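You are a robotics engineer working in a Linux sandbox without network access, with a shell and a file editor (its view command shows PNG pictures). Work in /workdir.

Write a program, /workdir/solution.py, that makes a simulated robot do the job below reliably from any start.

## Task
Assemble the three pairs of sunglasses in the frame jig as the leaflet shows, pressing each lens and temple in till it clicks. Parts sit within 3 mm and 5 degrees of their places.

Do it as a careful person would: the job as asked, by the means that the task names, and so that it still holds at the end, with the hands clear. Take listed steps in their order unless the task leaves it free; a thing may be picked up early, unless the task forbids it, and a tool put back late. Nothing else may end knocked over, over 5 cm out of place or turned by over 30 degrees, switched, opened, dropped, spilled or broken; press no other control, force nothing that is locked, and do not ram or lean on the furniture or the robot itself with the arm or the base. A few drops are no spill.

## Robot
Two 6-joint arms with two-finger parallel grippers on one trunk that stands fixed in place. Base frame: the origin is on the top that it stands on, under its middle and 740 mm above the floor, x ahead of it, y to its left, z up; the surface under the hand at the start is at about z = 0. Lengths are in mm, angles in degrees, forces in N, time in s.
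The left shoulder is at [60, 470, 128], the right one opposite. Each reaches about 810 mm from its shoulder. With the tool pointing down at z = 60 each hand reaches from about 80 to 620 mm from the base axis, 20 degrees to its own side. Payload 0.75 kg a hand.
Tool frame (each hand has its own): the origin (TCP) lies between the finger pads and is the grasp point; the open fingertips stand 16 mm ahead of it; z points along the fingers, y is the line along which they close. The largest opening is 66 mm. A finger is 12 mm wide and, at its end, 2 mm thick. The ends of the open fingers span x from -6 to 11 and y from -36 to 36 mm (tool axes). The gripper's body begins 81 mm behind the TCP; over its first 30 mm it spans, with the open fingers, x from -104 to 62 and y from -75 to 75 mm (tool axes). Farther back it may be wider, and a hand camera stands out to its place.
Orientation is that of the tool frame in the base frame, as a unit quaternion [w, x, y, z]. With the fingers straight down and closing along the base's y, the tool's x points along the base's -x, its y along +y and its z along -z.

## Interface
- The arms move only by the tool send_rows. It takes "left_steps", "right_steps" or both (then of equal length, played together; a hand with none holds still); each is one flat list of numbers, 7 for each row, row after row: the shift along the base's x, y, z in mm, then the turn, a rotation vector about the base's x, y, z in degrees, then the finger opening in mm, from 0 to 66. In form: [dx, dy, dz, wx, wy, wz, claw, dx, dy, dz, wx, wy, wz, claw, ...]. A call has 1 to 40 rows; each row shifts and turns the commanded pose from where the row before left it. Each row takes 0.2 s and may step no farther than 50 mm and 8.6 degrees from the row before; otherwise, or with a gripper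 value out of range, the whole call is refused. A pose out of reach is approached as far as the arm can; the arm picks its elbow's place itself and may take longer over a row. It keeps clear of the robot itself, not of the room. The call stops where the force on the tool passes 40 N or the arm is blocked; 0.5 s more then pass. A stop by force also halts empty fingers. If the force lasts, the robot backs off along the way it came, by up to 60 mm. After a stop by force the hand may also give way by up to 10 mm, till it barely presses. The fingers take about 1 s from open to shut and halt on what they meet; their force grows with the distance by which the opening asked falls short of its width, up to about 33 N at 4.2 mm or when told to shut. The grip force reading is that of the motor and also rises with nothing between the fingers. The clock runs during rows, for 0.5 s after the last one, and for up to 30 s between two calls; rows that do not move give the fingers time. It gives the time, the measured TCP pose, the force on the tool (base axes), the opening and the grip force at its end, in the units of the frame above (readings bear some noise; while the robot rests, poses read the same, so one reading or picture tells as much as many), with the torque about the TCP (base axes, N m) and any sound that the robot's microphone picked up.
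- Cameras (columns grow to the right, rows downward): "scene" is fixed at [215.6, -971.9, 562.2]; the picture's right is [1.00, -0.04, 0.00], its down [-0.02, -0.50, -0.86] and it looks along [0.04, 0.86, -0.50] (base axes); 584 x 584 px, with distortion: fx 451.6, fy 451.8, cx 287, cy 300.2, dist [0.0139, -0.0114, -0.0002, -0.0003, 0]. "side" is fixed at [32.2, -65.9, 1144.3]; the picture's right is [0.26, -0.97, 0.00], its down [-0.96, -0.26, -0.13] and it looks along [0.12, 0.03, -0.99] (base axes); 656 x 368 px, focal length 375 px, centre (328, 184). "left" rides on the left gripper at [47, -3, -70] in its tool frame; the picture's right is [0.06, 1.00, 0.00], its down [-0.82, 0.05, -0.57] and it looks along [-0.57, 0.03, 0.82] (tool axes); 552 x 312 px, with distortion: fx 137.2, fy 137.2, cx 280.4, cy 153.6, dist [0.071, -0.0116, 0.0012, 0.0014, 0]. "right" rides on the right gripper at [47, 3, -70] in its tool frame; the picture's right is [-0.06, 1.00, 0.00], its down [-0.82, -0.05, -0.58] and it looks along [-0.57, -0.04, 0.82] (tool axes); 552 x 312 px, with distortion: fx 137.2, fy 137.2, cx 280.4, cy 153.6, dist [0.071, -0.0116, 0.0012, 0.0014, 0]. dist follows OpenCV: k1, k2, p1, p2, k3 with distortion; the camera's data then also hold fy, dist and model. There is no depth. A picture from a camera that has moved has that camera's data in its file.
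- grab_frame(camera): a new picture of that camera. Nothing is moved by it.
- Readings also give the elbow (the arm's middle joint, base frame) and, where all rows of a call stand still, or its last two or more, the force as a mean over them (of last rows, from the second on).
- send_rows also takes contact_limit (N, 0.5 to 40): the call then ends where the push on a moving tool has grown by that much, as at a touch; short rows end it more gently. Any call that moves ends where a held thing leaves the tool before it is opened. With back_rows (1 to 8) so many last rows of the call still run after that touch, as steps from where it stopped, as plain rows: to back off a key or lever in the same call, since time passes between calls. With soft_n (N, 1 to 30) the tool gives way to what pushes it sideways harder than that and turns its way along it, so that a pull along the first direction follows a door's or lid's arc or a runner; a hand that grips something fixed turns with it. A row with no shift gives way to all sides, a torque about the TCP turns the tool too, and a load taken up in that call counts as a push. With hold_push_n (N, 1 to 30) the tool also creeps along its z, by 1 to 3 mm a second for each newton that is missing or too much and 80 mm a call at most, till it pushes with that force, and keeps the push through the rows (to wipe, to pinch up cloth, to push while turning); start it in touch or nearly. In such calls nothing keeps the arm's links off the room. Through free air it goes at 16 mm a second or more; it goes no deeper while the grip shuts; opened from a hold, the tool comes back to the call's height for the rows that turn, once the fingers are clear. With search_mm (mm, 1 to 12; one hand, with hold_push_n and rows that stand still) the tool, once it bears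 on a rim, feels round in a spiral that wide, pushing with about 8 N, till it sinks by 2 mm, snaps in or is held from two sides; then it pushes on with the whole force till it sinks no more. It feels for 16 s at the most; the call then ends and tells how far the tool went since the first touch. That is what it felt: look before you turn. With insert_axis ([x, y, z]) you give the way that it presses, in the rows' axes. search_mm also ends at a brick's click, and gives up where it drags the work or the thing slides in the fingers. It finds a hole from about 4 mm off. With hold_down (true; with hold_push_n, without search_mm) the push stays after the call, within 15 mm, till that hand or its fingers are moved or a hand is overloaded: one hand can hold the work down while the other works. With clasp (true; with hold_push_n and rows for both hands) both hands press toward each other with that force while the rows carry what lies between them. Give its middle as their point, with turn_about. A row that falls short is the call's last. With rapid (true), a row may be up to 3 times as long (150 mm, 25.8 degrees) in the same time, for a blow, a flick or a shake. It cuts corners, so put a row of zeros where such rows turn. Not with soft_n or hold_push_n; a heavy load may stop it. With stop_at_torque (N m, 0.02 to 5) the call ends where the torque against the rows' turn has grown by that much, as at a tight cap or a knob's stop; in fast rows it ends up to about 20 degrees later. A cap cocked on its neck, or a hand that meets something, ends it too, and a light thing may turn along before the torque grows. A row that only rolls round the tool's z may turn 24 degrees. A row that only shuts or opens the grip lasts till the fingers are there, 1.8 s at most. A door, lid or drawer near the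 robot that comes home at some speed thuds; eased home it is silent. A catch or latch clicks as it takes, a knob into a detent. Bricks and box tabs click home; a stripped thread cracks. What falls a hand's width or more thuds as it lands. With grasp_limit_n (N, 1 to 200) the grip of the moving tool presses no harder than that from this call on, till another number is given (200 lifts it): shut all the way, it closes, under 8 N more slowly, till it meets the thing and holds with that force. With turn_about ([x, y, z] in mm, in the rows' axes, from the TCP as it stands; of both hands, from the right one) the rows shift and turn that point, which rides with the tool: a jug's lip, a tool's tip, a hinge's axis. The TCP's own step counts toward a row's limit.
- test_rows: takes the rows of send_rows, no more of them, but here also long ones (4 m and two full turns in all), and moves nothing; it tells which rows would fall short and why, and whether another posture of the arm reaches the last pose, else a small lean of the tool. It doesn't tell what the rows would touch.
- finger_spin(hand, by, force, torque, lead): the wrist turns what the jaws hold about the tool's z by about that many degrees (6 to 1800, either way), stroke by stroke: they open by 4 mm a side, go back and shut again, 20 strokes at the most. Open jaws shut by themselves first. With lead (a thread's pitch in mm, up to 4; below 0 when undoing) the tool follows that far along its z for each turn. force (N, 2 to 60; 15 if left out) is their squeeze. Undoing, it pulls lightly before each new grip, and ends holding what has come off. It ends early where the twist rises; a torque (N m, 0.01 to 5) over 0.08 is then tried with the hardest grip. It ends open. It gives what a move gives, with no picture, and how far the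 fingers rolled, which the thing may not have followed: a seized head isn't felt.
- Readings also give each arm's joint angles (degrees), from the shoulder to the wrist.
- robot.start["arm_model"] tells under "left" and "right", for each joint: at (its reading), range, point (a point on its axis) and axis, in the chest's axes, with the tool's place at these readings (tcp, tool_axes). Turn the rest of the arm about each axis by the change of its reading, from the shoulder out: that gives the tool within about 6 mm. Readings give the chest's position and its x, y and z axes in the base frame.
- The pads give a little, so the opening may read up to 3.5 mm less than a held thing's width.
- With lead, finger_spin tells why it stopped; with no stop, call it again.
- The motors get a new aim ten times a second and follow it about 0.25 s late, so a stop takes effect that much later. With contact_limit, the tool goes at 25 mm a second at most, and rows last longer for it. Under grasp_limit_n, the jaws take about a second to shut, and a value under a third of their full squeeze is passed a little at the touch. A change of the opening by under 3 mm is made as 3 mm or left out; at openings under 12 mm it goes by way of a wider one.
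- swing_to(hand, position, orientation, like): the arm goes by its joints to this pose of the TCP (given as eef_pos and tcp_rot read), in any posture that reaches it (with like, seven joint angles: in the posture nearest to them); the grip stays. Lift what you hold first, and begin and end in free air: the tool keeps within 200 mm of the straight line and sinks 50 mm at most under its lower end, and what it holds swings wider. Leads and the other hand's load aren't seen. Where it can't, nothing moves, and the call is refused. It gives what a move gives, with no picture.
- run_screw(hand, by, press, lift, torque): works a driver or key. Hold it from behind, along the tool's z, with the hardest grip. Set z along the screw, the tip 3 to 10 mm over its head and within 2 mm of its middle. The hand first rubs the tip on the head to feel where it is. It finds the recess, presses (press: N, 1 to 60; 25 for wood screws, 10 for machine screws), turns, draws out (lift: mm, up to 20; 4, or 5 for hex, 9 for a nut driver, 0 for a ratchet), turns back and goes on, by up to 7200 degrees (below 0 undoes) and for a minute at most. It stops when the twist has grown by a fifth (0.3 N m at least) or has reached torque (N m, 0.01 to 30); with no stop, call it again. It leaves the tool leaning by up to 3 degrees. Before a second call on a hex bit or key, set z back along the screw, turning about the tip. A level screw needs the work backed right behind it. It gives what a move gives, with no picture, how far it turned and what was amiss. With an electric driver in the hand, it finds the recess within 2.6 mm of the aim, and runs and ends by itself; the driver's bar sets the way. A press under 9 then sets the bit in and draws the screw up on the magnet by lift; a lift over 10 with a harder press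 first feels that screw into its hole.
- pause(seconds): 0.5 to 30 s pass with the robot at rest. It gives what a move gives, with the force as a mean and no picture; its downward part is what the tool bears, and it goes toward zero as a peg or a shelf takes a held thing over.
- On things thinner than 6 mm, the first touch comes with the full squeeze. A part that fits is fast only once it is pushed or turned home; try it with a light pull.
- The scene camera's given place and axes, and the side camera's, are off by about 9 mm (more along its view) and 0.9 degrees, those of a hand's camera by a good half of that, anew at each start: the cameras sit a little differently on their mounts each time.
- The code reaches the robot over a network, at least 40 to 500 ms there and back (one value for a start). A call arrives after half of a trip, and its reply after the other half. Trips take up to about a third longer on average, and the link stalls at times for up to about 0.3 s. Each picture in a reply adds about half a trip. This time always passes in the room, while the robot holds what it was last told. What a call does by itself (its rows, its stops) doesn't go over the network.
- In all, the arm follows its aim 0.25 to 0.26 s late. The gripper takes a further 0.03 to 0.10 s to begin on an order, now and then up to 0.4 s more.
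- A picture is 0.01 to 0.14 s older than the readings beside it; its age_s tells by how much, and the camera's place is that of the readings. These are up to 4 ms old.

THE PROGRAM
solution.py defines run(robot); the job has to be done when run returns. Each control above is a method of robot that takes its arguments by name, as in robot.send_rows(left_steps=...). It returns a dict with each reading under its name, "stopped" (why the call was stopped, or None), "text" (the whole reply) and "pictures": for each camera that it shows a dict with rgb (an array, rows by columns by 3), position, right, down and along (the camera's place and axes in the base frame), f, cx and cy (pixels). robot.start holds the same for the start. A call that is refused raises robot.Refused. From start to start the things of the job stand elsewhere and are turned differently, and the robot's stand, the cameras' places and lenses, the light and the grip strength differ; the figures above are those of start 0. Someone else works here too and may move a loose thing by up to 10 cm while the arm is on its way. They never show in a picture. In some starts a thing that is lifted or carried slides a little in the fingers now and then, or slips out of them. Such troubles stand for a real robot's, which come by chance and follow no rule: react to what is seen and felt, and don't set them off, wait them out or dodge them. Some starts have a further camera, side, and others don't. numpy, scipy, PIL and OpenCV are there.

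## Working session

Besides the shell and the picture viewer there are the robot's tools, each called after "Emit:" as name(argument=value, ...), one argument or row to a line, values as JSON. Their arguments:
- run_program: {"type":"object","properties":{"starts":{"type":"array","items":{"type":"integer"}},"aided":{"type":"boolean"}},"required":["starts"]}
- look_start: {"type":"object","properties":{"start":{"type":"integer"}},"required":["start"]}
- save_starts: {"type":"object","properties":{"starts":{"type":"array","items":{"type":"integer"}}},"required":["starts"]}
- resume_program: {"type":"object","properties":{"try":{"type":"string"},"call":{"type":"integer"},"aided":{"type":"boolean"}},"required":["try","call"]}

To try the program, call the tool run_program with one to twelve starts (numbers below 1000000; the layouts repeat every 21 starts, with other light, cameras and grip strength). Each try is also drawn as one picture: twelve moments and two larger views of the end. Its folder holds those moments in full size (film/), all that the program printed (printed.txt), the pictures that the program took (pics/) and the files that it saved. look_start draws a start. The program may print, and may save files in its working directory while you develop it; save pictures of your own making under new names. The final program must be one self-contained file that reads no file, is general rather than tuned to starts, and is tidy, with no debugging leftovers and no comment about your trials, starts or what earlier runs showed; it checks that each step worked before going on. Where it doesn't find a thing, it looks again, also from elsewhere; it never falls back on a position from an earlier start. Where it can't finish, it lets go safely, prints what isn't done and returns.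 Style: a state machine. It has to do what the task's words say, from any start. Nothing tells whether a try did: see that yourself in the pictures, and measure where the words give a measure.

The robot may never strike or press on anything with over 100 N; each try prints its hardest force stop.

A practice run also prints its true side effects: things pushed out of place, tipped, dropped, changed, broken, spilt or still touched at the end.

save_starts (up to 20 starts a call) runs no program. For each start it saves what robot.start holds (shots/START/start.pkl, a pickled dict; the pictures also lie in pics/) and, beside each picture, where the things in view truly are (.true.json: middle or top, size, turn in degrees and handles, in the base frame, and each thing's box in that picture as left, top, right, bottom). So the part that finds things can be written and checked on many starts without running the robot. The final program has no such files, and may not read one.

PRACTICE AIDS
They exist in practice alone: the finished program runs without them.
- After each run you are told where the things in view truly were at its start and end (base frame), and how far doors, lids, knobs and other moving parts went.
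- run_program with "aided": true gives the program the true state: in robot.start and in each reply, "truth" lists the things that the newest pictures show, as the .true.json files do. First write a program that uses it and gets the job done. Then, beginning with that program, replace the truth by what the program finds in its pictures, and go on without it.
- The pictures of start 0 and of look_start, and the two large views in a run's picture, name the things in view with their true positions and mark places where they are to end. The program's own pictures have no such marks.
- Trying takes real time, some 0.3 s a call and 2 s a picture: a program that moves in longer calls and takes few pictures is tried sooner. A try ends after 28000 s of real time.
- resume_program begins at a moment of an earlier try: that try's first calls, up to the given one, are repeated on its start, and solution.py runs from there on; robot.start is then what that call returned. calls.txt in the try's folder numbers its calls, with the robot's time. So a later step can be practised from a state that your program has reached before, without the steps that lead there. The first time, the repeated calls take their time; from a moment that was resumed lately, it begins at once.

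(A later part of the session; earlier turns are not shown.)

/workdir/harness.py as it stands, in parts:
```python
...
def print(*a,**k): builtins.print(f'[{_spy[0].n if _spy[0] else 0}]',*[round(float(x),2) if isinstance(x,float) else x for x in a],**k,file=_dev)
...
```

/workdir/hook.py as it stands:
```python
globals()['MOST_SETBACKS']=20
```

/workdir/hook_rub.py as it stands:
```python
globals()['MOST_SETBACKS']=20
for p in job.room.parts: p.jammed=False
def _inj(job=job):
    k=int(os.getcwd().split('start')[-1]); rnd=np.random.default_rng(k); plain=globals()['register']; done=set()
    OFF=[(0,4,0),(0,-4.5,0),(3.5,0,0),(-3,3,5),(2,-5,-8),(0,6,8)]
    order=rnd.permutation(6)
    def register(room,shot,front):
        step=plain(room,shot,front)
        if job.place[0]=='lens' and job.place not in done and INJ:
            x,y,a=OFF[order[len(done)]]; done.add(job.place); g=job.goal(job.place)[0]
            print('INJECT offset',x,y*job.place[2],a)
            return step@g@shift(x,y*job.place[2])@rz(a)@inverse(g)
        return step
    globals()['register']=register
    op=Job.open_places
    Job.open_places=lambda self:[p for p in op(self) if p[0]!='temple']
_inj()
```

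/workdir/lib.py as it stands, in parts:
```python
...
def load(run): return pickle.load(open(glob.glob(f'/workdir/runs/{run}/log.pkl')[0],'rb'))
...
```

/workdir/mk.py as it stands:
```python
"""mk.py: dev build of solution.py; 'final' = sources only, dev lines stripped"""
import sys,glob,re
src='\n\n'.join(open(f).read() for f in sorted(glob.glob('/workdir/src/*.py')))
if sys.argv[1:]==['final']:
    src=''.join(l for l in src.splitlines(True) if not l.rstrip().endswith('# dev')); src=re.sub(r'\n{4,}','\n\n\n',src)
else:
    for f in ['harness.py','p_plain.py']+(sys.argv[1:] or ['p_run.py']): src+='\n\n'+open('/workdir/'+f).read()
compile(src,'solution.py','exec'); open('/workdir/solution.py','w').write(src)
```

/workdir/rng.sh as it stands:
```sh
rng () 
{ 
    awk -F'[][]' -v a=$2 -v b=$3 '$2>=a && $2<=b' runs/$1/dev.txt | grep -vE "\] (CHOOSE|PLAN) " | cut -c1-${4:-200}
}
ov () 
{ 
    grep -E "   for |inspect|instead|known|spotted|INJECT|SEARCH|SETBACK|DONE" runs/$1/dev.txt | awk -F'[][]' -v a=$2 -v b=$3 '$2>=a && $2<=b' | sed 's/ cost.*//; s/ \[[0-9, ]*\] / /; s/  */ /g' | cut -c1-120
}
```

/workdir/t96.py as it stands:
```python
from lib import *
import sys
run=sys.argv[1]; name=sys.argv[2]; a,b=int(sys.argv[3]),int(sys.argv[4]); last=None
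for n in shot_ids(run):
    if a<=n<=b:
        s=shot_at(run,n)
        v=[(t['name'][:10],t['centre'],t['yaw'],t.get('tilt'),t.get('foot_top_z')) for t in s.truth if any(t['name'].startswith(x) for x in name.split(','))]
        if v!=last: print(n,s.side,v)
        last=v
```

```bash
cd /workdir && cat src/c_vision.py | sed -n 1,230p; sed -n '/^RIM_TOP/,/^TEMPLE = /p' src/b_models.py
```

```text
# ---------------------------------------------------------------- pictures

def whole(image):
    """Mask of all of a picture but its border."""
    return np.pad(np.ones((image.shape[0] - 4, image.shape[1] - 4), np.uint8), 2)


class Shot:
    """A picture with its lens and the camera's pose.

    free marks the pixels that may be used; surface holds the height of the fixture that a pixel shows.
    """

    def __init__(self, picture):
        self.rgb = np.asarray(picture["rgb"], np.float32)
        self.focal = np.array([picture["f"], picture.get("fy", picture["f"])])
        self.centre = np.array([picture["cx"], picture["cy"]])
        self.distortion = np.array(picture.get("dist", np.zeros(5)), float)
        u, _, v = np.linalg.svd(np.array([picture[k] for k in ("right", "down", "along")]).T)
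        self.pose = frame(u @ v, picture["position"])
        self.free, self.surface = whole(self.rgb), None

    def flat(self, points):
        """Points on the ideal picture plane at distance 1."""
        local = (points - self.pose[:3, 3]) @ self.pose[:3, :3]
        return local[..., :2] / np.maximum(local[..., 2:], 1.0)

    def bend(self, flat):
        k1, k2, p1, p2, k3 = self.distortion
        x, y = np.clip(flat[..., 0], -30, 30), np.clip(flat[..., 1], -30, 30)
        r2 = np.minimum(x * x + y * y, 5.0)
        gain = 1 + r2 * (k1 + r2 * (k2 + r2 * k3))
        bent = np.stack([x * gain + 2 * p1 * x * y + p2 * (r2 + 2 * x * x),
                         y * gain + 2 * p2 * x * y + p1 * (r2 + 2 * y * y)], -1)
        return bent * self.focal + self.centre

    def pixels(self, points):
        return self.bend(self.flat(points))

    def sample(self, pixels, image=None):
        """Values at a two-dimensional array of pixels."""
        image = self.rgb if image is None else image
        return cv2.remap(image, pixels.astype(np.float32), None, cv2.INTER_LINEAR)

    def sees(self, pixels, heights):
        """Whether things at some heights can be seen at pixels."""
        column = np.clip(np.rint(pixels[..., 0]), 0, self.free.shape[1] - 1).astype(int)
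        row = np.clip(np.rint(pixels[..., 1]), 0, self.free.shape[0] - 1).astype(int)
        return (self.free[row, column] > 0) & (self.surface is None or self.surface[row, column] < heights + 6)

    def shows(self, points):
        return self.sees(self.pixels(points), points[..., 2])

    def cover(self, pieces, pose, margin=0):
        """Mask of the pixels that convex pieces cover."""
        mask = np.zeros_like(self.free)
        steps = np.linspace(0, 1, 4, endpoint=False)[:, None]
        for piece in pieces:
            corners = carry(pose, piece)
            if ((corners - self.pose[:3, 3]) @ self.pose[:3, 2]).max() < 1:
                continue
            hull = cv2.convexHull(np.clip(self.flat(corners), -30, 30).astype(np.float32))[:, 0]
            rim = hull[:, None] + steps * (np.roll(hull, -1, 0) - hull)[:, None]
            cv2.fillPoly(mask, [np.rint(self.bend(rim.reshape(-1, 2))).astype(np.int32)], 1)
        return cv2.dilate(mask, np.ones((2 * margin + 1,) * 2, np.uint8))


def greenness(rgb):
    return rgb[..., 1] - 0.65 * rgb[..., 0] - 0.35 * rgb[..., 2]


def is_mat(rgb):
    return greenness(rgb) > 0.2 * rgb[..., 1] + 4


# ---------------------------------------------------------------- fitting models to pictures

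def outline_edges(shot, pieces, corners, spacing):
    """Places on the outline of a union of convex pieces: two corners each and the first one's share."""
    flat = (np.clip(shot.flat(corners), -4, 4) * shot.focal).astype(np.float32)
    low = flat.min(0) - 3
    canvas = np.zeros(np.ceil(2 * (flat.max(0) + 3 - low))[::-1].astype(int), np.uint8)
    starts, ends, first = [], [], 0
    for piece in pieces:
        hull = first + cv2.convexHull(flat[first:first + len(piece)], returnPoints=False)[:, 0]
        cv2.fillConvexPoly(canvas, np.rint(32 * (flat[hull] - low)).astype(np.int32), 1, shift=4)
        starts.append(hull)
        ends.append(np.roll(hull, -1))
        first += len(piece)
    starts, ends = np.concatenate(starts), np.concatenate(ends)
    marks = np.cumsum(norm(flat[ends] - flat[starts])) / spacing
    places = np.arange(0.5, marks[-1])
    edge = np.searchsorted(marks, places)
    share = ((marks[edge] - places) / np.diff(marks, prepend=0)[edge])[:, None]
    a, b = starts[edge], ends[edge]
    along = unit(flat[b] - flat[a])
    beside = share * flat[a] + (1 - share) * flat[b] + 1.3 * along[:, ::-1] * [1, -1]
    column, row = np.rint(2 * (beside - low)).astype(int).T
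    keep = (canvas[row, column] == 0) & (np.abs(flat[np.c_[a, b]]).max((1, 2)) < 3.9 * shot.focal[0])
    return a[keep], b[keep], share[keep]


def silhouette(shot, pieces, pose, spacing=3.0):
    """Points on the outline of a union of convex pieces, with tangents that run clockwise."""
    corners = carry(pose, np.concatenate(pieces))
    a, b, share = outline_edges(shot, pieces, corners, spacing)
    return share * corners[a] + (1 - share) * corners[b], unit(corners[b] - corners[a])


def search_lines(shot, points, tangents, kind, reach):
    """Candidate edges on short lines across an outline: their offsets (pixels) and strengths.

    Kinds: a "dark" or a faintly "tinted" thing on any ground, a "pale" thing on the mat, a thin printed "line".
    """
    pixels = shot.pixels(points)
    slopes = np.stack([shot.pixels(points + 0.1 * axis) - pixels for axis in np.eye(3)], -1) * 10
    along = unit(np.einsum("nij,nj->ni", slopes, tangents))
    across = along[:, ::-1] * [1, -1]
    keep = shot.sees(pixels + 2 * across, points[:, 2]) & shot.sees(pixels - 2 * across, points[:, 2])
    points, pixels, slopes, along, across = (a[keep] for a in (points, pixels, slopes, along, across))
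    if len(points) == 0:
        return None
    offsets = np.arange(-reach - 3, reach + 3.1, 0.5)
    lines = pixels[:, None] + offsets[:, None] * across[:, None]
    colours = sum(shot.sample(lines + side * along[:, None]) for side in (-1, 0, 1)) / 3
    colours = cv2.GaussianBlur(colours, (7, 1), 1.0)
    light = colours[..., 1]
    if kind == "line":
        flanks = np.minimum(light[:, :-8], light[:, 8:])
        signal = (light[:, :-8] + light[:, 8:] - 2 * light[:, 4:-4]) / (flanks + 20) / 0.06
        signal = signal * (flanks > light[:, 4:-4]) * ~is_mat(colours[:, 4:-4])
    else:
        green, on_mat = greenness(colours), is_mat(colours[:, 8:])
        signal = (green[:, 5:-3] - green[:, 3:-5]) / (0.12 * np.maximum(green[:, 8:], 0) + 1.5) * on_mat
        if kind == "tinted":
            signal = np.maximum(signal, (green[:, 7:-1] - green[:, 1:-7]) / (0.13 * np.maximum(green[:, 8:], 0) + 1.5) * on_mat)
        if kind != "pale":
            signal += (light[:, 5:-3] - light[:, 3:-5]) / (0.1 * light[:, 8:] + 3) * ~on_mat
    before, middle, after = signal[:, :-2], signal[:, 1:-1], signal[:, 2:]
    peak = (middle > before) & (middle >= after) & (middle > 0.4) & shot.sees(lines[:, 5:-5], points[:, 2:])
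    fine = 0.25 * (after - before) / np.maximum(2 * middle - before - after, 1e-6)
    strength = np.where(peak, middle**2 / (middle**2 + 1), 0)
    return points, np.einsum("ni,nij->nj", across, slopes), offsets[5:-5] + peak * fine, strength


class Model:
    """A rigid thing: convex pieces with an outline of some kind, and printed lines."""

    def __init__(self, pieces, kind="dark", lines=None, spacing=3.0):
        self.pieces, self.kind, self.lines, self.spacing = pieces, kind, lines, spacing

    def observe(self, shot, pose, reach):
        """Groups of search lines, each with whether its outline may look swollen by blur."""
        outline = silhouette(shot, self.pieces, pose, self.spacing)
        groups = [(search_lines(shot, *outline, self.kind, reach), 1.0)]
        if self.lines is not None:
            points, tangents = carry(pose, self.lines[0]), self.lines[1] @ pose[:3, :3].T
            groups.append((search_lines(shot, points, tangents, "line", reach), 0.0))
        return [(*group, swells) for group, swells in groups if group is not None]


class Fit:
    def __init__(self, pose, score=0.0, count=0, certainty=np.zeros((6, 6))):
        self.pose, self.score, self.count, self.certainty = pose, score, count, certainty


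def fit(observe, pose, prior, widths=(4, 2, 1, 0.7), centre=None):
    """Pose at which a model's outline lies on the pictures' edges, drawn towards a prior.

    observe(pose, reach) gives the groups of search lines; widths (pixels) go from coarse to fine.
    The score is the share of the outline that found an edge.
    """
    centre = pose if centre is None else centre
    result = Fit(pose)
    for width in widths:
        groups = observe(pose, np.ceil(2.2 * width + 0.4))
        if sum(len(group[0]) for group in groups) < 8:
            return Fit(pose)
        points, slopes, offsets, strength = (np.concatenate([g[k] for g in groups]) for k in range(4))
        swelling = np.concatenate([np.tile(g[4] * row, (len(g[0]), 1))
                                   for g, row in zip(groups, np.eye(len(groups)))])
        jacobian = np.c_[slopes, np.radians(np.cross(points - pose[:3, 3], slopes)), swelling]
        pull = np.eye(jacobian.shape[1]) * 30
        pull[:6, :6] = prior
        goal = np.r_[difference(centre, pose), np.zeros(len(groups))]
        step = np.zeros(len(goal))
        for _ in range(5):
            near = strength * np.exp(-0.5 * ((offsets - (jacobian @ step)[:, None]) / width) ** 2)
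            total = near.sum(1)
            target = (near * offsets).sum(1) / (total + 1e-9)
            found = total / (total + 0.15)
            weighted = jacobian.T * (found / width**2)
            normal = weighted @ jacobian
            step = np.linalg.solve(normal + pull, weighted @ target + pull @ goal)
        pose = nudged(pose, step)
        result = Fit(pose, float(np.minimum(found / 0.8, 1).mean()), len(points), normal[:6, :6])
    return result


# ---------------------------------------------------------------- searching in views from above

class Chart:
    """A level grid of cells on which pictures are laid out as if seen from straight above."""

    def __init__(self, xs, ys, cell):
        self.cell = cell
        self.grid = np.stack(np.meshgrid(np.arange(*xs, cell), np.arange(*ys, cell), indexing="ij"), -1)

    def points(self, height):
        return np.dstack([self.grid, np.full(self.grid.shape[:2], height)])

    def view(self, shot, height, image=None):
        """The picture's values at the cells, and which cells it shows."""
        pixels = shot.pixels(self.points(height))
        return shot.sample(pixels, image), shot.sees(pixels, height)

    def sweep(self, layers, stamps, yaws):
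        """Best score and its yaw at each cell; each layer has a stamp of points and weights."""
        best, best_yaw = np.full(self.grid.shape[:2], -np.inf), np.zeros(self.grid.shape[:2])
        for yaw in yaws:
            total = 0
            for layer, (points, weights) in zip(layers, stamps):
                cells = np.rint(points @ rz(yaw)[:2, :2].T / self.cell).astype(int)
                reach = np.abs(cells).max(0)
                kernel = np.zeros(2 * reach + 1, np.float32)
                np.add.at(kernel, tuple((cells + reach).T), weights)
                total = total + cv2.filter2D(np.float32(layer), -1, kernel, borderType=cv2.BORDER_CONSTANT)
            best, best_yaw = np.maximum(best, total), np.where(total > best, yaw, best_yaw)
        return best, best_yaw

RIM_TOP, SOCKET_MOUTH = 5.7, np.array([10.9, 66.4, 11.8])
LENS_SEAT, LENS_THICKNESS, LENS_WIDTH = 2.0, 2.5, 34.2


def eye_ring(outward):
    """The edge of the left eye's opening, moved outward by some millimetres."""
    normals = unit(oval(EYE, AROUND + 0.01) - oval(EYE, AROUND - 0.01))[:, ::-1] * [1, -1]
    return oval(EYE, AROUND) + normals * np.reshape(outward, (-1, 1))


def front_pieces():
    wall = 6.46 + 0.98 * np.cos(AROUND) + 0.28 * np.cos(2 * AROUND) - 0.19 * np.cos(3 * AROUND)
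    profile = [(0, 0.7), (0.9, 0), (wall - 1, 0), (wall, 3.1), (wall, 4.8),
               (wall - 0.85, RIM_TOP), (1.8, RIM_TOP), (0, 2.4)]
    rim = np.stack([level(eye_ring(outward) + [0, EYE_CENTRE], z) for outward, z in profile], 1)
    bridge = [prism([(x + 3 * np.cos(a), 3 + 3.6 * np.sin(a)) for a in np.radians(np.arange(0, 360, 45))], [y])
              for x, y in ((11.2, 0), (10.9, 4), (9.5, 9.5))]
    hinge = [box((5.6, 16.2), (62.5, 70.3), (0, SOCKET_MOUTH[2])), box((5.6, 16.2), (60, 62.5), (0, 6.5))]
    nose_pad = np.array([(-4.9, 8.9, 10.5), (-9.1, 12.2, 8.3), (-0.5, 6.9, 7.3), (-9, 9.8, 7.5), (0, 9.5, 5), (-15, 14, 5)])
    half = tube(rim) + tube(bridge) + hinge + [nose_pad]
    return half + mirrored(half, -1)


def front_spine():
    half = np.r_[level(eye_ring(3.3)[1:] + [0, EYE_CENTRE], 3), [(11, 2.5, 3), (11, 66.5, 3), (11, 66.5, 8)]]
    return np.r_[half, half * [1, -1, 1]]


def lens_pieces(side):
    ring = eye_ring(0.6)
    return mirrored([np.r_[level(ring, 0), level(ring, LENS_THICKNESS)]], side)


def lens_spine(side):
    return level(np.r_[eye_ring(-3)[1:], 0.65 * eye_ring(0)[1::2]] * [1, side], 1.2)


# A temple stands on its plug, its hook towards -x. Knots of the right one: x, y, z, half width, half thickness.
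TEMPLE = np.array([(0, 0, 11.2, 4.1, 1.8), (0, 0.15, 34.2, 3.75, 1.7), (0, 0.6, 54.2, 3.3, 1.65), (0, 1.3, 71.2, 2.9, 1.6),
```

```bash
cd /workdir && (echo "globals()['INJ']=True"; cat hook_rub.py | sed "s/'MOST_SETBACKS'\]=20/'MOST_SETBACKS']=45/") > hook.py && head -3 hook.py && python mk.py
```

```text
globals()['INJ']=True
globals()['MOST_SETBACKS']=45
for p in job.room.parts: p.jammed=False
```

Emit:
run_program(
  starts=[219,220,221,222,223,224,225,226],
  aided=true,
)

```text
start 219: the program ran to its end; ended at 4381 s after 2079 calls; force stops 16, the hardest at 216 N; side effects: none; picture: runs/060_start219/film.png
truly, at the start (base frame, mm): black sunglass front middle [345.0, 27.0, 18.0], turned -28.0 degrees; brown sunglass front middle [415.0, 268.0, 24.0], turned -101.0 degrees; red sunglass front middle [312.0, 332.0, 24.0], turned -168.0 degrees; green left-hand lens middle [430.0, -143.0, 25.0], turned -90.0 degrees; green right-hand lens middle [430.0, -217.0, 25.0], turned -90.0 degrees; orange left-hand lens middle [278.0, -143.0, 25.0], turned -90.0 degrees; orange right-hand lens middle [278.0, -217.0, 25.0], turned -90.0 degrees; grey left-hand lens middle [354.0, -143.0, 25.0], turned -90.0 degrees; grey right-hand lens middle [354.0, -217.0, 25.0], turned -90.0 degrees; black left-hand plug-in temple middle [568.0, -283.0, 4.0], turned -167.0 degrees; black right-hand plug-in temple middle [512.0, -176.0, 3.0], turned 151.0 degrees; brown left-hand plug-in temple middle [481.0, -72.0, 4.0], turned 144.0 degrees; brown right-hand plug-in temple middle [166.0, -153.0, 3.0], turned 28.0 degrees; red left-hand plug-in temple middle [257.0, -421.0, 4.0], turned -152.0 degrees; red right-hand plug-in temple middle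 [192.0, -295.0, 3.0], turned 82.0 degrees; lens rest middle [355.0, -180.0, 12.0], turned -90.0 degrees
truly, at the end (base frame, mm): black sunglass front middle [275.0, 19.0, 18.0], turned -90.0 degrees; brown sunglass front middle [355.0, 20.0, 18.0], turned -90.0 degrees; red sunglass front middle [436.0, 19.0, 18.0], turned -90.0 degrees; green left-hand lens middle [274.0, 54.0, 15.0], turned -90.0 degrees; green right-hand lens middle [275.0, -18.0, 17.0], turned -89.0 degrees; orange left-hand lens middle [354.0, 55.0, 15.0], turned -91.0 degrees; orange right-hand lens middle [354.0, -18.0, 17.0], turned -90.0 degrees; grey left-hand lens middle [435.0, 57.0, 17.0], turned -90.0 degrees; grey right-hand lens middle [435.0, -15.0, 15.0], turned -90.0 degrees; black left-hand plug-in temple middle [568.0, -283.0, 4.0], turned -167.0 degrees; black right-hand plug-in temple middle [512.0, -176.0, 3.0], turned 151.0 degrees; brown left-hand plug-in temple middle [481.0, -72.0, 4.0], turned 144.0 degrees; brown right-hand plug-in temple middle [119.0, -127.0, 3.0], turned -8.0 degrees; red left-hand plug-in temple middle [257.0, -421.0, 4.0], turned -152.0 degrees; red right-hand plug-in temple middle [192.0, -295.0, 3.0], turned 82.0 degrees; temple holder middle [375.0, -322.0, 17.0], turned -90.0 degrees
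filled 6 setbacks 45 t 4380.6

start 220: the program ran to its end; ended at 2874 s after 1591 calls; force stops 3, the hardest at 40 N; side effects: none; picture: runs/060_start220/film.png
truly, at the start (base frame, mm): black sunglass front middle [283.0, 62.0, 22.0], turned -21.0 degrees; brown sunglass front middle [157.0, 255.0, 15.0], turned -87.0 degrees; red sunglass front middle [254.0, 345.0, 20.0], turned -82.0 degrees; green left-hand lens middle [383.0, -147.0, 25.0], turned -92.0 degrees; green right-hand lens middle [381.0, -221.0, 25.0], turned -92.0 degrees; orange left-hand lens middle [232.0, -143.0, 25.0], turned -92.0 degrees; orange right-hand lens middle [229.0, -216.0, 25.0], turned -92.0 degrees; grey left-hand lens middle [307.0, -145.0, 25.0], turned -92.0 degrees; grey right-hand lens middle [305.0, -218.0, 25.0], turned -92.0 degrees; black left-hand plug-in temple middle [103.0, -279.0, 4.0], turned 178.0 degrees; black right-hand plug-in temple middle [602.0, -292.0, 3.0], turned 10.0 degrees; brown left-hand plug-in temple middle [403.0, -86.0, 10.0], turned 101.0 degrees; brown right-hand plug-in temple middle [499.0, -410.0, 3.0], turned 43.0 degrees; red left-hand plug-in temple middle [304.0, -431.0, 4.0], turned -138.0 degrees; red right-hand plug-in temple middle [319.0, -348.0, 4.0], turned -87.0 degrees; lens rest middle [307.0, -182.0, 12.0], turned -92.0 degrees
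truly, at the end (base frame, mm): black sunglass front middle [275.0, 19.0, 18.0], turned -90.0 degrees; brown sunglass front middle [329.0, 21.0, 22.0], turned -73.0 degrees; red sunglass front middle [436.0, 20.0, 18.0], turned -90.0 degrees; green left-hand lens middle [274.0, 54.0, 15.0], turned -89.0 degrees; green right-hand lens middle [277.0, -13.0, 17.0], turned -107.0 degrees; orange left-hand lens middle [317.0, 54.0, 19.0], turned -74.0 degrees; orange right-hand lens middle [395.0, -21.0, 14.0], turned 92.0 degrees; grey left-hand lens middle [435.0, 55.0, 15.0], turned -90.0 degrees; grey right-hand lens middle [435.0, -17.0, 17.0], turned -90.0 degrees; black left-hand plug-in temple middle [103.0, -279.0, 4.0], turned 178.0 degrees; black right-hand plug-in temple middle [602.0, -292.0, 3.0], turned 10.0 degrees; brown left-hand plug-in temple middle [403.0, -86.0, 10.0], turned 101.0 degrees; brown right-hand plug-in temple middle [499.0, -410.0, 3.0], turned 43.0 degrees; red left-hand plug-in temple middle [304.0, -431.0, 4.0], turned -138.0 degrees; red right-hand plug-in temple middle [319.0, -348.0, 4.0], turned -87.0 degrees; new felt wheel middle [305.0, 540.0, 10.0], turned -90.0 degrees
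filled 6 setbacks 23 t 2874.1

start 221: the program ran to its end; ended at 1054 s after 629 calls; force stops 2, the hardest at 40 N; side effects: none; picture: runs/060_start221/film.png
truly, at the start (base frame, mm): black sunglass front middle [134.0, 172.0, 6.0], turned -56.0 degrees; brown sunglass front middle [363.0, 168.0, 18.0], turned -159.0 degrees; red sunglass front middle [358.0, 62.0, 18.0], turned 170.0 degrees; green left-hand lens middle [430.0, -143.0, 25.0], turned -90.0 degrees; green right-hand lens middle [430.0, -217.0, 25.0], turned -90.0 degrees; orange left-hand lens middle [278.0, -143.0, 25.0], turned -90.0 degrees; orange right-hand lens middle [278.0, -217.0, 25.0], turned -90.0 degrees; grey left-hand lens middle [354.0, -143.0, 25.0], turned -90.0 degrees; grey right-hand lens middle [354.0, -217.0, 25.0], turned -90.0 degrees; black left-hand plug-in temple middle [426.0, -393.0, 4.0], turned -100.0 degrees; black right-hand plug-in temple middle [513.0, -407.0, 4.0], turned -129.0 degrees; brown left-hand plug-in temple middle [141.0, -112.0, 4.0], turned -28.0 degrees; brown right-hand plug-in temple middle [142.0, -268.0, 3.0], turned -58.0 degrees; red left-hand plug-in temple middle [326.0, -456.0, 4.0], turned 79.0 degrees; red right-hand plug-in temple middle [486.0, -301.0, 7.0], turned -2.0 degrees; temple holder middle [375.0, -322.0, 17.0], turned -90.0 degrees
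truly, at the end (base frame, mm): black sunglass front middle [275.0, 20.0, 18.0], turned -90.0 degrees; brown sunglass front middle [355.0, 20.0, 18.0], turned -90.0 degrees; red sunglass front middle [435.0, 21.0, 18.0], turned -90.0 degrees; green left-hand lens middle [274.0, 55.0, 15.0], turned -90.0 degrees; green right-hand lens middle [274.0, -15.0, 15.0], turned -89.0 degrees; orange left-hand lens middle [354.0, 55.0, 15.0], turned -90.0 degrees; orange right-hand lens middle [355.0, -15.0, 15.0], turned -90.0 degrees; grey left-hand lens middle [434.0, 55.0, 15.0], turned -90.0 degrees; grey right-hand lens middle [434.0, -14.0, 15.0], turned -91.0 degrees; black left-hand plug-in temple middle [426.0, -393.0, 4.0], turned -100.0 degrees; black right-hand plug-in temple middle [513.0, -407.0, 4.0], turned -129.0 degrees; brown left-hand plug-in temple middle [141.0, -112.0, 4.0], turned -28.0 degrees; brown right-hand plug-in temple middle [142.0, -268.0, 3.0], turned -58.0 degrees; red left-hand plug-in temple middle [326.0, -456.0, 4.0], turned 79.0 degrees; red right-hand plug-in temple middle [486.0, -301.0, 7.0], turned -2.0 degrees; temple holder middle [375.0, -322.0, 17.0], turned -90.0 degrees
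filled 9 setbacks 3 t 1054.4

start 222: the program ran to its end; ended at 3102 s after 1809 calls; force stops 12, the hardest at 42 N; side effects: none; picture: runs/060_start222/film.png
truly, at the start (base frame, mm): black sunglass front middle [336.0, 223.0, 12.0], turned -175.0 degrees; brown sunglass front middle [459.0, -67.0, 18.0], turned 54.0 degrees; red sunglass front middle [339.0, -4.0, 22.0], turned -79.0 degrees; green left-hand lens middle [430.0, -243.0, 25.0], turned -90.0 degrees; green right-hand lens middle [430.0, -317.0, 25.0], turned -90.0 degrees; orange left-hand lens middle [278.0, -243.0, 25.0], turned -90.0 degrees; orange right-hand lens middle [278.0, -317.0, 25.0], turned -90.0 degrees; grey left-hand lens middle [354.0, -243.0, 25.0], turned -90.0 degrees; grey right-hand lens middle [354.0, -317.0, 25.0], turned -90.0 degrees; black left-hand plug-in temple middle [393.0, -530.0, 4.0], turned -143.0 degrees; black right-hand plug-in temple middle [560.0, -460.0, 3.0], turned -67.0 degrees; brown left-hand plug-in temple middle [247.0, -463.0, 4.0], turned 144.0 degrees; brown right-hand plug-in temple middle [530.0, -333.0, 5.0], turned -61.0 degrees; red left-hand plug-in temple middle [229.0, -161.0, 14.0], turned 89.0 degrees; red right-hand plug-in temple middle [248.0, -382.0, 8.0], turned 118.0 degrees; spacer collar middle [415.0, 470.0, 8.0], turned -90.0 degrees
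truly, at the end (base frame, mm): black sunglass front middle [275.0, -80.0, 18.0], turned -90.0 degrees; brown sunglass front middle [355.0, -79.0, 18.0], turned -90.0 degrees; red sunglass front middle [436.0, -81.0, 18.0], turned -90.0 degrees; green left-hand lens middle [274.0, -115.0, 19.0], turned 90.0 degrees; green right-hand lens middle [274.0, -115.0, 15.0], turned -90.0 degrees; orange left-hand lens middle [355.0, -45.0, 15.0], turned -90.0 degrees; orange right-hand lens middle [354.0, -114.0, 15.0], turned -90.0 degrees; grey left-hand lens middle [435.0, -46.0, 15.0], turned -90.0 degrees; grey right-hand lens middle [435.0, -118.0, 17.0], turned -90.0 degrees; black left-hand plug-in temple middle [393.0, -530.0, 4.0], turned -143.0 degrees; black right-hand plug-in temple middle [560.0, -460.0, 3.0], turned -67.0 degrees; brown left-hand plug-in temple middle [247.0, -463.0, 4.0], turned 144.0 degrees; brown right-hand plug-in temple middle [530.0, -333.0, 5.0], turned -61.0 degrees; red left-hand plug-in temple middle [172.0, -252.0, 3.0], turned -134.0 degrees; red right-hand plug-in temple middle [248.0, -382.0, 8.0], turned 118.0 degrees; temple holder middle [375.0, -422.0, 17.0], turned -90.0 degrees
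filled 7 setbacks 38 t 3102.1

start 223: the program ran to its end; ended at 3596 s after 1728 calls; force stops 9, the hardest at 41 N; side effects: none; picture: runs/060_start223/film.png
truly, at the start (base frame, mm): black sunglass front middle [475.0, 343.0, 17.0], turned 21.0 degrees; brown sunglass front middle [350.0, 21.0, 18.0], turned 17.0 degrees; red sunglass front middle [261.0, 323.0, 23.0], turned -65.0 degrees; green left-hand lens middle [411.0, -132.0, 25.0], turned -90.0 degrees; green right-hand lens middle [411.0, -206.0, 25.0], turned -90.0 degrees; orange left-hand lens middle [259.0, -132.0, 25.0], turned -90.0 degrees; orange right-hand lens middle [259.0, -205.0, 25.0], turned -90.0 degrees; grey left-hand lens middle [335.0, -132.0, 25.0], turned -90.0 degrees; grey right-hand lens middle [335.0, -206.0, 25.0], turned -90.0 degrees; black left-hand plug-in temple middle [494.0, 22.0, 11.0], turned 15.0 degrees; black right-hand plug-in temple middle [536.0, -304.0, 3.0], turned -149.0 degrees; brown left-hand plug-in temple middle [536.0, -380.0, 6.0], turned 42.0 degrees; brown right-hand plug-in temple middle [517.0, -145.0, 3.0], turned 151.0 degrees; red left-hand plug-in temple middle [372.0, -409.0, 4.0], turned 32.0 degrees; red right-hand plug-in temple middle [309.0, -412.0, 3.0], turned 42.0 degrees; lens rest middle [336.0, -169.0, 12.0], turned -90.0 degrees
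truly, at the end (base frame, mm): black sunglass front middle [275.0, 19.0, 18.0], turned -90.0 degrees; brown sunglass front middle [355.0, 19.0, 18.0], turned -90.0 degrees; red sunglass front middle [435.0, 21.0, 18.0], turned -90.0 degrees; green left-hand lens middle [274.0, 54.0, 15.0], turned -90.0 degrees; green right-hand lens middle [274.0, -15.0, 15.0], turned -91.0 degrees; orange left-hand lens middle [354.0, 54.0, 15.0], turned -90.0 degrees; orange right-hand lens middle [355.0, -18.0, 18.0], turned 87.0 degrees; grey left-hand lens middle [434.0, 58.0, 17.0], turned -91.0 degrees; grey right-hand lens middle [434.0, -14.0, 15.0], turned -90.0 degrees; black left-hand plug-in temple middle [494.0, 22.0, 11.0], turned 15.0 degrees; black right-hand plug-in temple middle [536.0, -304.0, 3.0], turned -149.0 degrees; brown left-hand plug-in temple middle [536.0, -380.0, 6.0], turned 42.0 degrees; brown right-hand plug-in temple middle [517.0, -145.0, 3.0], turned 151.0 degrees; red left-hand plug-in temple middle [372.0, -409.0, 4.0], turned 32.0 degrees; red right-hand plug-in temple middle [309.0, -412.0, 3.0], turned 42.0 degrees; temple holder middle [325.0, -328.0, 17.0], turned -98.0 degrees
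filled 7 setbacks 36 t 3596.2

start 224: the program ran to its end; ended at 3417 s after 1845 calls; force stops 14, the hardest at 50 N; side effects: none; picture: runs/060_start224/film.png
truly, at the start (base frame, mm): black sunglass front middle [204.0, 132.0, 6.0], turned 92.0 degrees; brown sunglass front middle [384.0, 298.0, 24.0], turned -97.0 degrees; red sunglass front middle [340.0, 86.0, 23.0], turned -141.0 degrees; green left-hand lens middle [441.0, -142.0, 25.0], turned -91.0 degrees; green right-hand lens middle [440.0, -215.0, 25.0], turned -91.0 degrees; orange left-hand lens middle [289.0, -140.0, 25.0], turned -91.0 degrees; orange right-hand lens middle [288.0, -213.0, 25.0], turned -91.0 degrees; grey left-hand lens middle [365.0, -141.0, 25.0], turned -91.0 degrees; grey right-hand lens middle [364.0, -214.0, 25.0], turned -91.0 degrees; black left-hand plug-in temple middle [523.0, -371.0, 4.0], turned 98.0 degrees; black right-hand plug-in temple middle [233.0, -359.0, 3.0], turned -19.0 degrees; brown left-hand plug-in temple middle [161.0, -258.0, 4.0], turned 82.0 degrees; brown right-hand plug-in temple middle [149.0, -110.0, 3.0], turned 64.0 degrees; red left-hand plug-in temple middle [511.0, -216.0, 6.0], turned 42.0 degrees; red right-hand plug-in temple middle [336.0, -393.0, 3.0], turned 77.0 degrees; lens rest middle [365.0, -177.0, 12.0], turned -91.0 degrees
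truly, at the end (base frame, mm): black sunglass front middle [275.0, 20.0, 18.0], turned -90.0 degrees; brown sunglass front middle [355.0, 20.0, 18.0], turned -90.0 degrees; red sunglass front middle [435.0, 20.0, 18.0], turned -90.0 degrees; green left-hand lens middle [274.0, 55.0, 15.0], turned -91.0 degrees; green right-hand lens middle [274.0, -15.0, 15.0], turned -90.0 degrees; orange left-hand lens middle [354.0, 55.0, 15.0], turned -90.0 degrees; orange right-hand lens middle [354.0, -15.0, 15.0], turned -89.0 degrees; grey left-hand lens middle [435.0, -15.0, 19.0], turned 90.0 degrees; grey right-hand lens middle [435.0, -15.0, 15.0], turned -90.0 degrees; black left-hand plug-in temple middle [523.0, -371.0, 4.0], turned 98.0 degrees; black right-hand plug-in temple middle [233.0, -359.0, 3.0], turned -19.0 degrees; brown left-hand plug-in temple middle [161.0, -258.0, 4.0], turned 82.0 degrees; brown right-hand plug-in temple middle [149.0, -110.0, 3.0], turned 64.0 degrees; red left-hand plug-in temple middle [511.0, -216.0, 6.0], turned 42.0 degrees; red right-hand plug-in temple middle [336.0, -393.0, 3.0], turned 77.0 degrees; temple holder middle [375.0, -322.0, 17.0], turned -90.0 degrees
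filled 8 setbacks 30 t 3417.0

start 225: the program ran to its end; ended at 3341 s after 1801 calls; force stops 3, the hardest at 40 N; side effects: none; picture: runs/060_start225/film.png
truly, at the start (base frame, mm): black sunglass front middle [334.0, -17.0, 18.0], turned -97.0 degrees; brown sunglass front middle [332.0, 335.0, 19.0], turned 139.0 degrees; red sunglass front middle [157.0, 144.0, 10.0], turned -150.0 degrees; green left-hand lens middle [430.0, -143.0, 25.0], turned -90.0 degrees; green right-hand lens middle [430.0, -217.0, 25.0], turned -90.0 degrees; orange left-hand lens middle [278.0, -143.0, 25.0], turned -90.0 degrees; orange right-hand lens middle [278.0, -217.0, 25.0], turned -90.0 degrees; grey left-hand lens middle [354.0, -143.0, 25.0], turned -90.0 degrees; grey right-hand lens middle [354.0, -217.0, 25.0], turned -90.0 degrees; black left-hand plug-in temple middle [140.0, -217.0, 4.0], turned -158.0 degrees; black right-hand plug-in temple middle [383.0, -302.0, 38.0], turned 9.0 degrees; brown left-hand plug-in temple middle [531.0, -286.0, 4.0], turned -61.0 degrees; brown right-hand plug-in temple middle [462.0, -460.0, 3.0], turned 100.0 degrees; red left-hand plug-in temple middle [203.0, -41.0, 4.0], turned -48.0 degrees; red right-hand plug-in temple middle [507.0, -415.0, 3.0], turned 66.0 degrees; cotton mop middle [415.0, 490.0, 9.0], turned -90.0 degrees
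truly, at the end (base frame, mm): black sunglass front middle [275.0, 20.0, 18.0], turned -90.0 degrees; brown sunglass front middle [355.0, 20.0, 18.0], turned -90.0 degrees; red sunglass front middle [436.0, 19.0, 18.0], turned -90.0 degrees; green left-hand lens middle [274.0, 55.0, 15.0], turned -91.0 degrees; green right-hand lens middle [274.0, -14.0, 15.0], turned -90.0 degrees; orange left-hand lens middle [354.0, 55.0, 15.0], turned -90.0 degrees; orange right-hand lens middle [435.0, -16.0, 19.0], turned -89.0 degrees; grey left-hand lens middle [435.0, 54.0, 17.0], turned -90.0 degrees; grey right-hand lens middle [435.0, -15.0, 15.0], turned -90.0 degrees; black left-hand plug-in temple middle [140.0, -217.0, 4.0], turned -158.0 degrees; black right-hand plug-in temple middle [383.0, -302.0, 38.0], turned 9.0 degrees; brown left-hand plug-in temple middle [531.0, -286.0, 4.0], turned -61.0 degrees; brown right-hand plug-in temple middle [462.0, -460.0, 3.0], turned 100.0 degrees; red left-hand plug-in temple middle [147.0, -92.0, 4.0], turned -76.0 degrees; red right-hand plug-in temple middle [507.0, -415.0, 3.0], turned 66.0 degrees; temple holder middle [375.0, -322.0, 17.0], turned -90.0 degrees
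filled 7 setbacks 40 t 3341.0

start 226: the program ran to its end; ended at 4148 s after 2056 calls; force stops 12, the hardest at 47 N; side effects: none; picture: runs/060_start226/film.png
truly, at the start (base frame, mm): black sunglass front middle [314.0, -20.0, 18.0], turned 50.0 degrees; brown sunglass front middle [335.0, 213.0, 22.0], turned -54.0 degrees; red sunglass front middle [224.0, 322.0, 15.0], turned -154.0 degrees; green left-hand lens middle [436.0, -146.0, 25.0], turned -92.0 degrees; green right-hand lens middle [434.0, -220.0, 25.0], turned -92.0 degrees; orange left-hand lens middle [284.0, -142.0, 25.0], turned -92.0 degrees; orange right-hand lens middle [282.0, -215.0, 25.0], turned -92.0 degrees; grey left-hand lens middle [360.0, -144.0, 25.0], turned -92.0 degrees; grey right-hand lens middle [358.0, -217.0, 25.0], turned -92.0 degrees; black left-hand plug-in temple middle [173.0, -347.0, 4.0], turned -132.0 degrees; black right-hand plug-in temple middle [165.0, -224.0, 3.0], turned 149.0 degrees; brown left-hand plug-in temple middle [139.0, -132.0, 4.0], turned -93.0 degrees; brown right-hand plug-in temple middle [298.0, -435.0, 3.0], turned 3.0 degrees; red left-hand plug-in temple middle [555.0, -256.0, 4.0], turned -49.0 degrees; red right-hand plug-in temple middle [212.0, -406.0, 3.0], turned 10.0 degrees; cotton mop middle [415.0, 490.0, 9.0], turned -90.0 degrees
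truly, at the end (base frame, mm): black sunglass front middle [275.0, 20.0, 18.0], turned -90.0 degrees; brown sunglass front middle [356.0, 19.0, 18.0], turned -90.0 degrees; red sunglass front middle [477.0, 12.0, 18.0], turned 58.0 degrees; green left-hand lens middle [275.0, 55.0, 15.0], turned -90.0 degrees; green right-hand lens middle [274.0, -14.0, 15.0], turned -90.0 degrees; orange left-hand lens middle [355.0, 57.0, 17.0], turned -90.0 degrees; orange right-hand lens middle [355.0, -15.0, 15.0], turned -90.0 degrees; grey left-hand lens middle [459.0, -18.0, 15.0], turned 58.0 degrees; grey right-hand lens middle [491.0, -44.0, 9.0], turned -86.0 degrees; black left-hand plug-in temple middle [173.0, -347.0, 4.0], turned -132.0 degrees; black right-hand plug-in temple middle [165.0, -226.0, 3.0], turned 148.0 degrees; brown left-hand plug-in temple middle [138.0, -130.0, 4.0], turned -89.0 degrees; brown right-hand plug-in temple middle [298.0, -435.0, 3.0], turned 3.0 degrees; red left-hand plug-in temple middle [555.0, -256.0, 4.0], turned -49.0 degrees; red right-hand plug-in temple middle [212.0, -406.0, 3.0], turned 10.0 degrees; temple holder middle [375.0, -322.0, 17.0], turned -90.0 degrees
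filled 7 setbacks 45 t 4147.8
```

```bash
cd /workdir && grep -h "passed its limit" runs/060_*/dev.txt | sed 's/.*limit at \([0-9]*\) N.*/\1/' | sort -n | uniq -c | tr '\n' ';'; grep -n "at 216 N\|at [5-9][0-9] N\|at 1[0-9][0-9] N" runs/060_*/dev.txt | cut -c1-170
```

```text
     61 40;      7 41;      2 42;      1 43;      2 47;      1 48;      1 50;      1 216;runs/060_start219/dev.txt:338:[576]    >> t=1152.5 heard: thud|stopped in row 3 (right hand): the force on the tool passed its limit at 216 N (the readings are from after
runs/060_start224/dev.txt:296:[535]    >> t=984.1 stopped in row 3 (right hand): the force on the tool passed its limit at 50 N (the readings are from after the stop); th
```

```bash
cd /workdir && . ./rng.sh; rng 060_start219 545 582 170; python t96.py 060_start219 'orange right,brown sun' 540 600; python - <<'EOF'
exec(open('lib.py').read())
for e in load('060_start219'):
    if 572<=e['n']<=578: r=e['r']; print(e['n'],e['kind'],np.round(e['kw'].get('right_steps',[])[:7],1),r['t'],r['right_eef_pos'],r['right_force'],r.get('heard'), r['text'][-200:] if e['n']==576 else '')
EOF
```

```text
[545]    shut 34.8
[547]    in hand 547 0.99 0.96 48 34.8 [ 0.24  0.06  0.54  0.83 -1.22 -2.39]
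[547] LAY_IN t 1104.9 cpu 77.99
[549]    in hand 549 1.0 1.0 20 34.8 [-0.15  0.04  0.09  0.59  1.96 -0.75]
[551]    in hand 551 0.99 0.99 14 34.8 [ 0.13 -0.08  0.16  0.24  0.28  0.13]
[551]    front 551 0.96 121 [-0.18  0.65 -0.57 -0.01  0.06 -0.02]
[551] INJECT offset 3.5 0 0
[552]    descend [-0.46 -0.59 -0.23] [-0.1  -0.08 -0.14] 2.01
[559]    sunk [-1.13 -3.35 -3.88]
[561]    descend [2.07 2.14 4.42] [ 0.33 -0.12 -0.18] 1.33
[563]    descend [ 0.38 -0.71 -0.08] [-0.08  0.21 -0.11] 1.07
[567]    sunk [-0.03 -0.2   0.09]
[567]    laid [ 0.03  0.2   3.17 -0.23 -0.09  0.46] 2.15
[570] PRESS t 1139.7 cpu 78.3
[572]    descend [ 0.51 -0.48  0.88] [ 0.22 -0.16 -0.09] 1.61
[574]    F 4 [0.19 0.38 0.06] [-0.2, 0.4, 9.9] False
[575]    F 8 [-0.11 -0.19 -0.18] [0.2, -2.2, 10.9] False
[576]    >> t=1152.5 heard: thud|stopped in row 3 (right hand): the force on the tool passed its limit at 216 N (the readings are from after the stop); the commanded pose
[581]    descend [-1.21 -1.    0.87] [-0.01  0.4  -0.1 ] 6.95
547 right [('brown sung', [355.0, 20.0, 18.0], -90.0, 0, [12.0, 24.0]), ('orange rig', [278.0, -217.0, 25.0], -90.0, 0, [23.0, 27.0])]
572 send_rows [ -4.1  -1.8 -23.8  -2.1   1.1   0.2   0. ] 1146.2 [279.7, 45.2, 42.4] [0.3, -1.5, 3.0] None 
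573 send_rows [ 2.6 -0.8 -0.7 -0.1  0.2  0.1  0. ] 1148.2 [280.3, 45.0, 37.5] [0.2, 3.3, 7.4] None 
574 send_rows [-2.8 -1.9 -4.5 -0.8  0.4  0.2  0. ] 1149.7 [280.4, 44.9, 37.2] [-0.2, 0.4, 9.9] None 
575 send_rows [-1.3 -3.1 -6.7 -1.   0.4  0.1  0. ] 1151.1 [280.1, 44.4, 37.0] [0.2, -2.2, 10.9] None 
576 send_rows [-1.3 -3.1 -6.6 -1.   0.4  0.1  0. ] 1152.5 [278.4, 49.3, 63.1] [1.0, 0.2, -4.0] thud 
stops so far: 3, the hardest at 216 N
stopped in row 3 (right hand): the force on the tool passed its limit at 216 N (the readings are from after the stop); the commanded pose is now the measured one
577 send_rows [ 1.6  3.8 19.1  1.9 -0.8 -0.   0. ] 1153.5 [280.6, 54.7, 83.0] [0.3, 0.1, -5.7] None 
578 send_rows [ 2.8  5.8 35.1  3.5 -1.4 -0.3  0. ] 1155.5 [283.4, 62.9, 149.3] [0.2, -0.3, -5.4] None 
```

```bash
cd /workdir && python t96.py 060_start219 'green left,black sun' 540 660;  . ./rng.sh; rng 060_start219 576 600 150; grep -h -c "thud" runs/060_*/dev.txt | tr '\n' ' '; grep -h "thud|stopped\|snap|stopped" runs/*/dev.txt | sed 's/.*heard: \([a-z]*\).*limit at \([0-9]*\) N.*/\1 \2/' | sort | uniq -c | tr '\n' ';'
```

```text
547 right [('black sung', [275.0, 20.0, 18.0], -90.0, 0, [12.0, 24.0]), ('green left', [429.0, -142.0, 56.0], -88.0, 0, [55.0, 58.0])]
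549 right [('black sung', [275.0, 20.0, 18.0], -90.0, 0, [12.0, 24.0]), ('green left', [274.0, 54.0, 87.0], -87.0, 1, [85.0, 89.0])]
551 right [('black sung', [275.0, 20.0, 18.0], -90.0, 0, [12.0, 24.0]), ('green left', [273.0, 54.0, 46.0], -87.0, 1, [44.0, 48.0])]
579 right [('black sung', [275.0, 21.0, 18.0], -90.0, 0, [12.0, 24.0]), ('green left', [263.0, 212.0, 8.0], -5.0, 159, [-1.0, 17.0])]
617 left [('black sung', [275.0, 21.0, 18.0], -90.0, 0, [12.0, 24.0]), ('green left', [264.0, 211.0, 39.0], -5.0, 159, [30.0, 47.0])]
625 right [('black sung', [275.0, 21.0, 18.0], -90.0, 0, [12.0, 24.0]), ('green left', [220.0, -64.0, 9.0], 140.0, 157, [-4.0, 23.0])]
646 right [('black sung', [275.0, 21.0, 18.0], -90.0, 0, [12.0, 24.0]), ('green left', [219.0, -62.0, 38.0], 135.0, 157, [25.0, 51.0])]
652 right [('black sung', [275.0, 21.0, 18.0], -90.0, 0, [12.0, 24.0]), ('green left', [187.0, -127.0, 2.0], 97.0, 0, [0.0, 3.0])]
[576]    >> t=1152.5 heard: thud|stopped in row 3 (right hand): the force on the tool passed its limit at 216 N (the readings are from after the stop)
[581]    descend [-1.21 -1.    0.87] [-0.01  0.4  -0.1 ] 6.95
[583]    F 4 [-0.04 -0.5  -6.9 ] [-2.0, -4.7, 4.1] False
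[583] SETBACK a lens has missed its eye ['  File "solution.py", line 1811, in run', '    state = state()']
[583] RECOVER t 1165.6 cpu 78.44
[586] INSPECT t 1170.3 cpu 78.46
[594]    inspect black lens 1 [588, 590, 592, 594] 0.01 [-79.98  30.7   15.12] moved 5.45
[594]    instead 0.45 [-95.85 189.97  10.74]
[594]    instead 0.66 [-94.58 189.24   9.61]
[594] INSPECT t 1182.4 cpu 83.38
1 0 0 0 0 0 0 0       5 snap 40;      1 thud 216;      1 thud 223;
```

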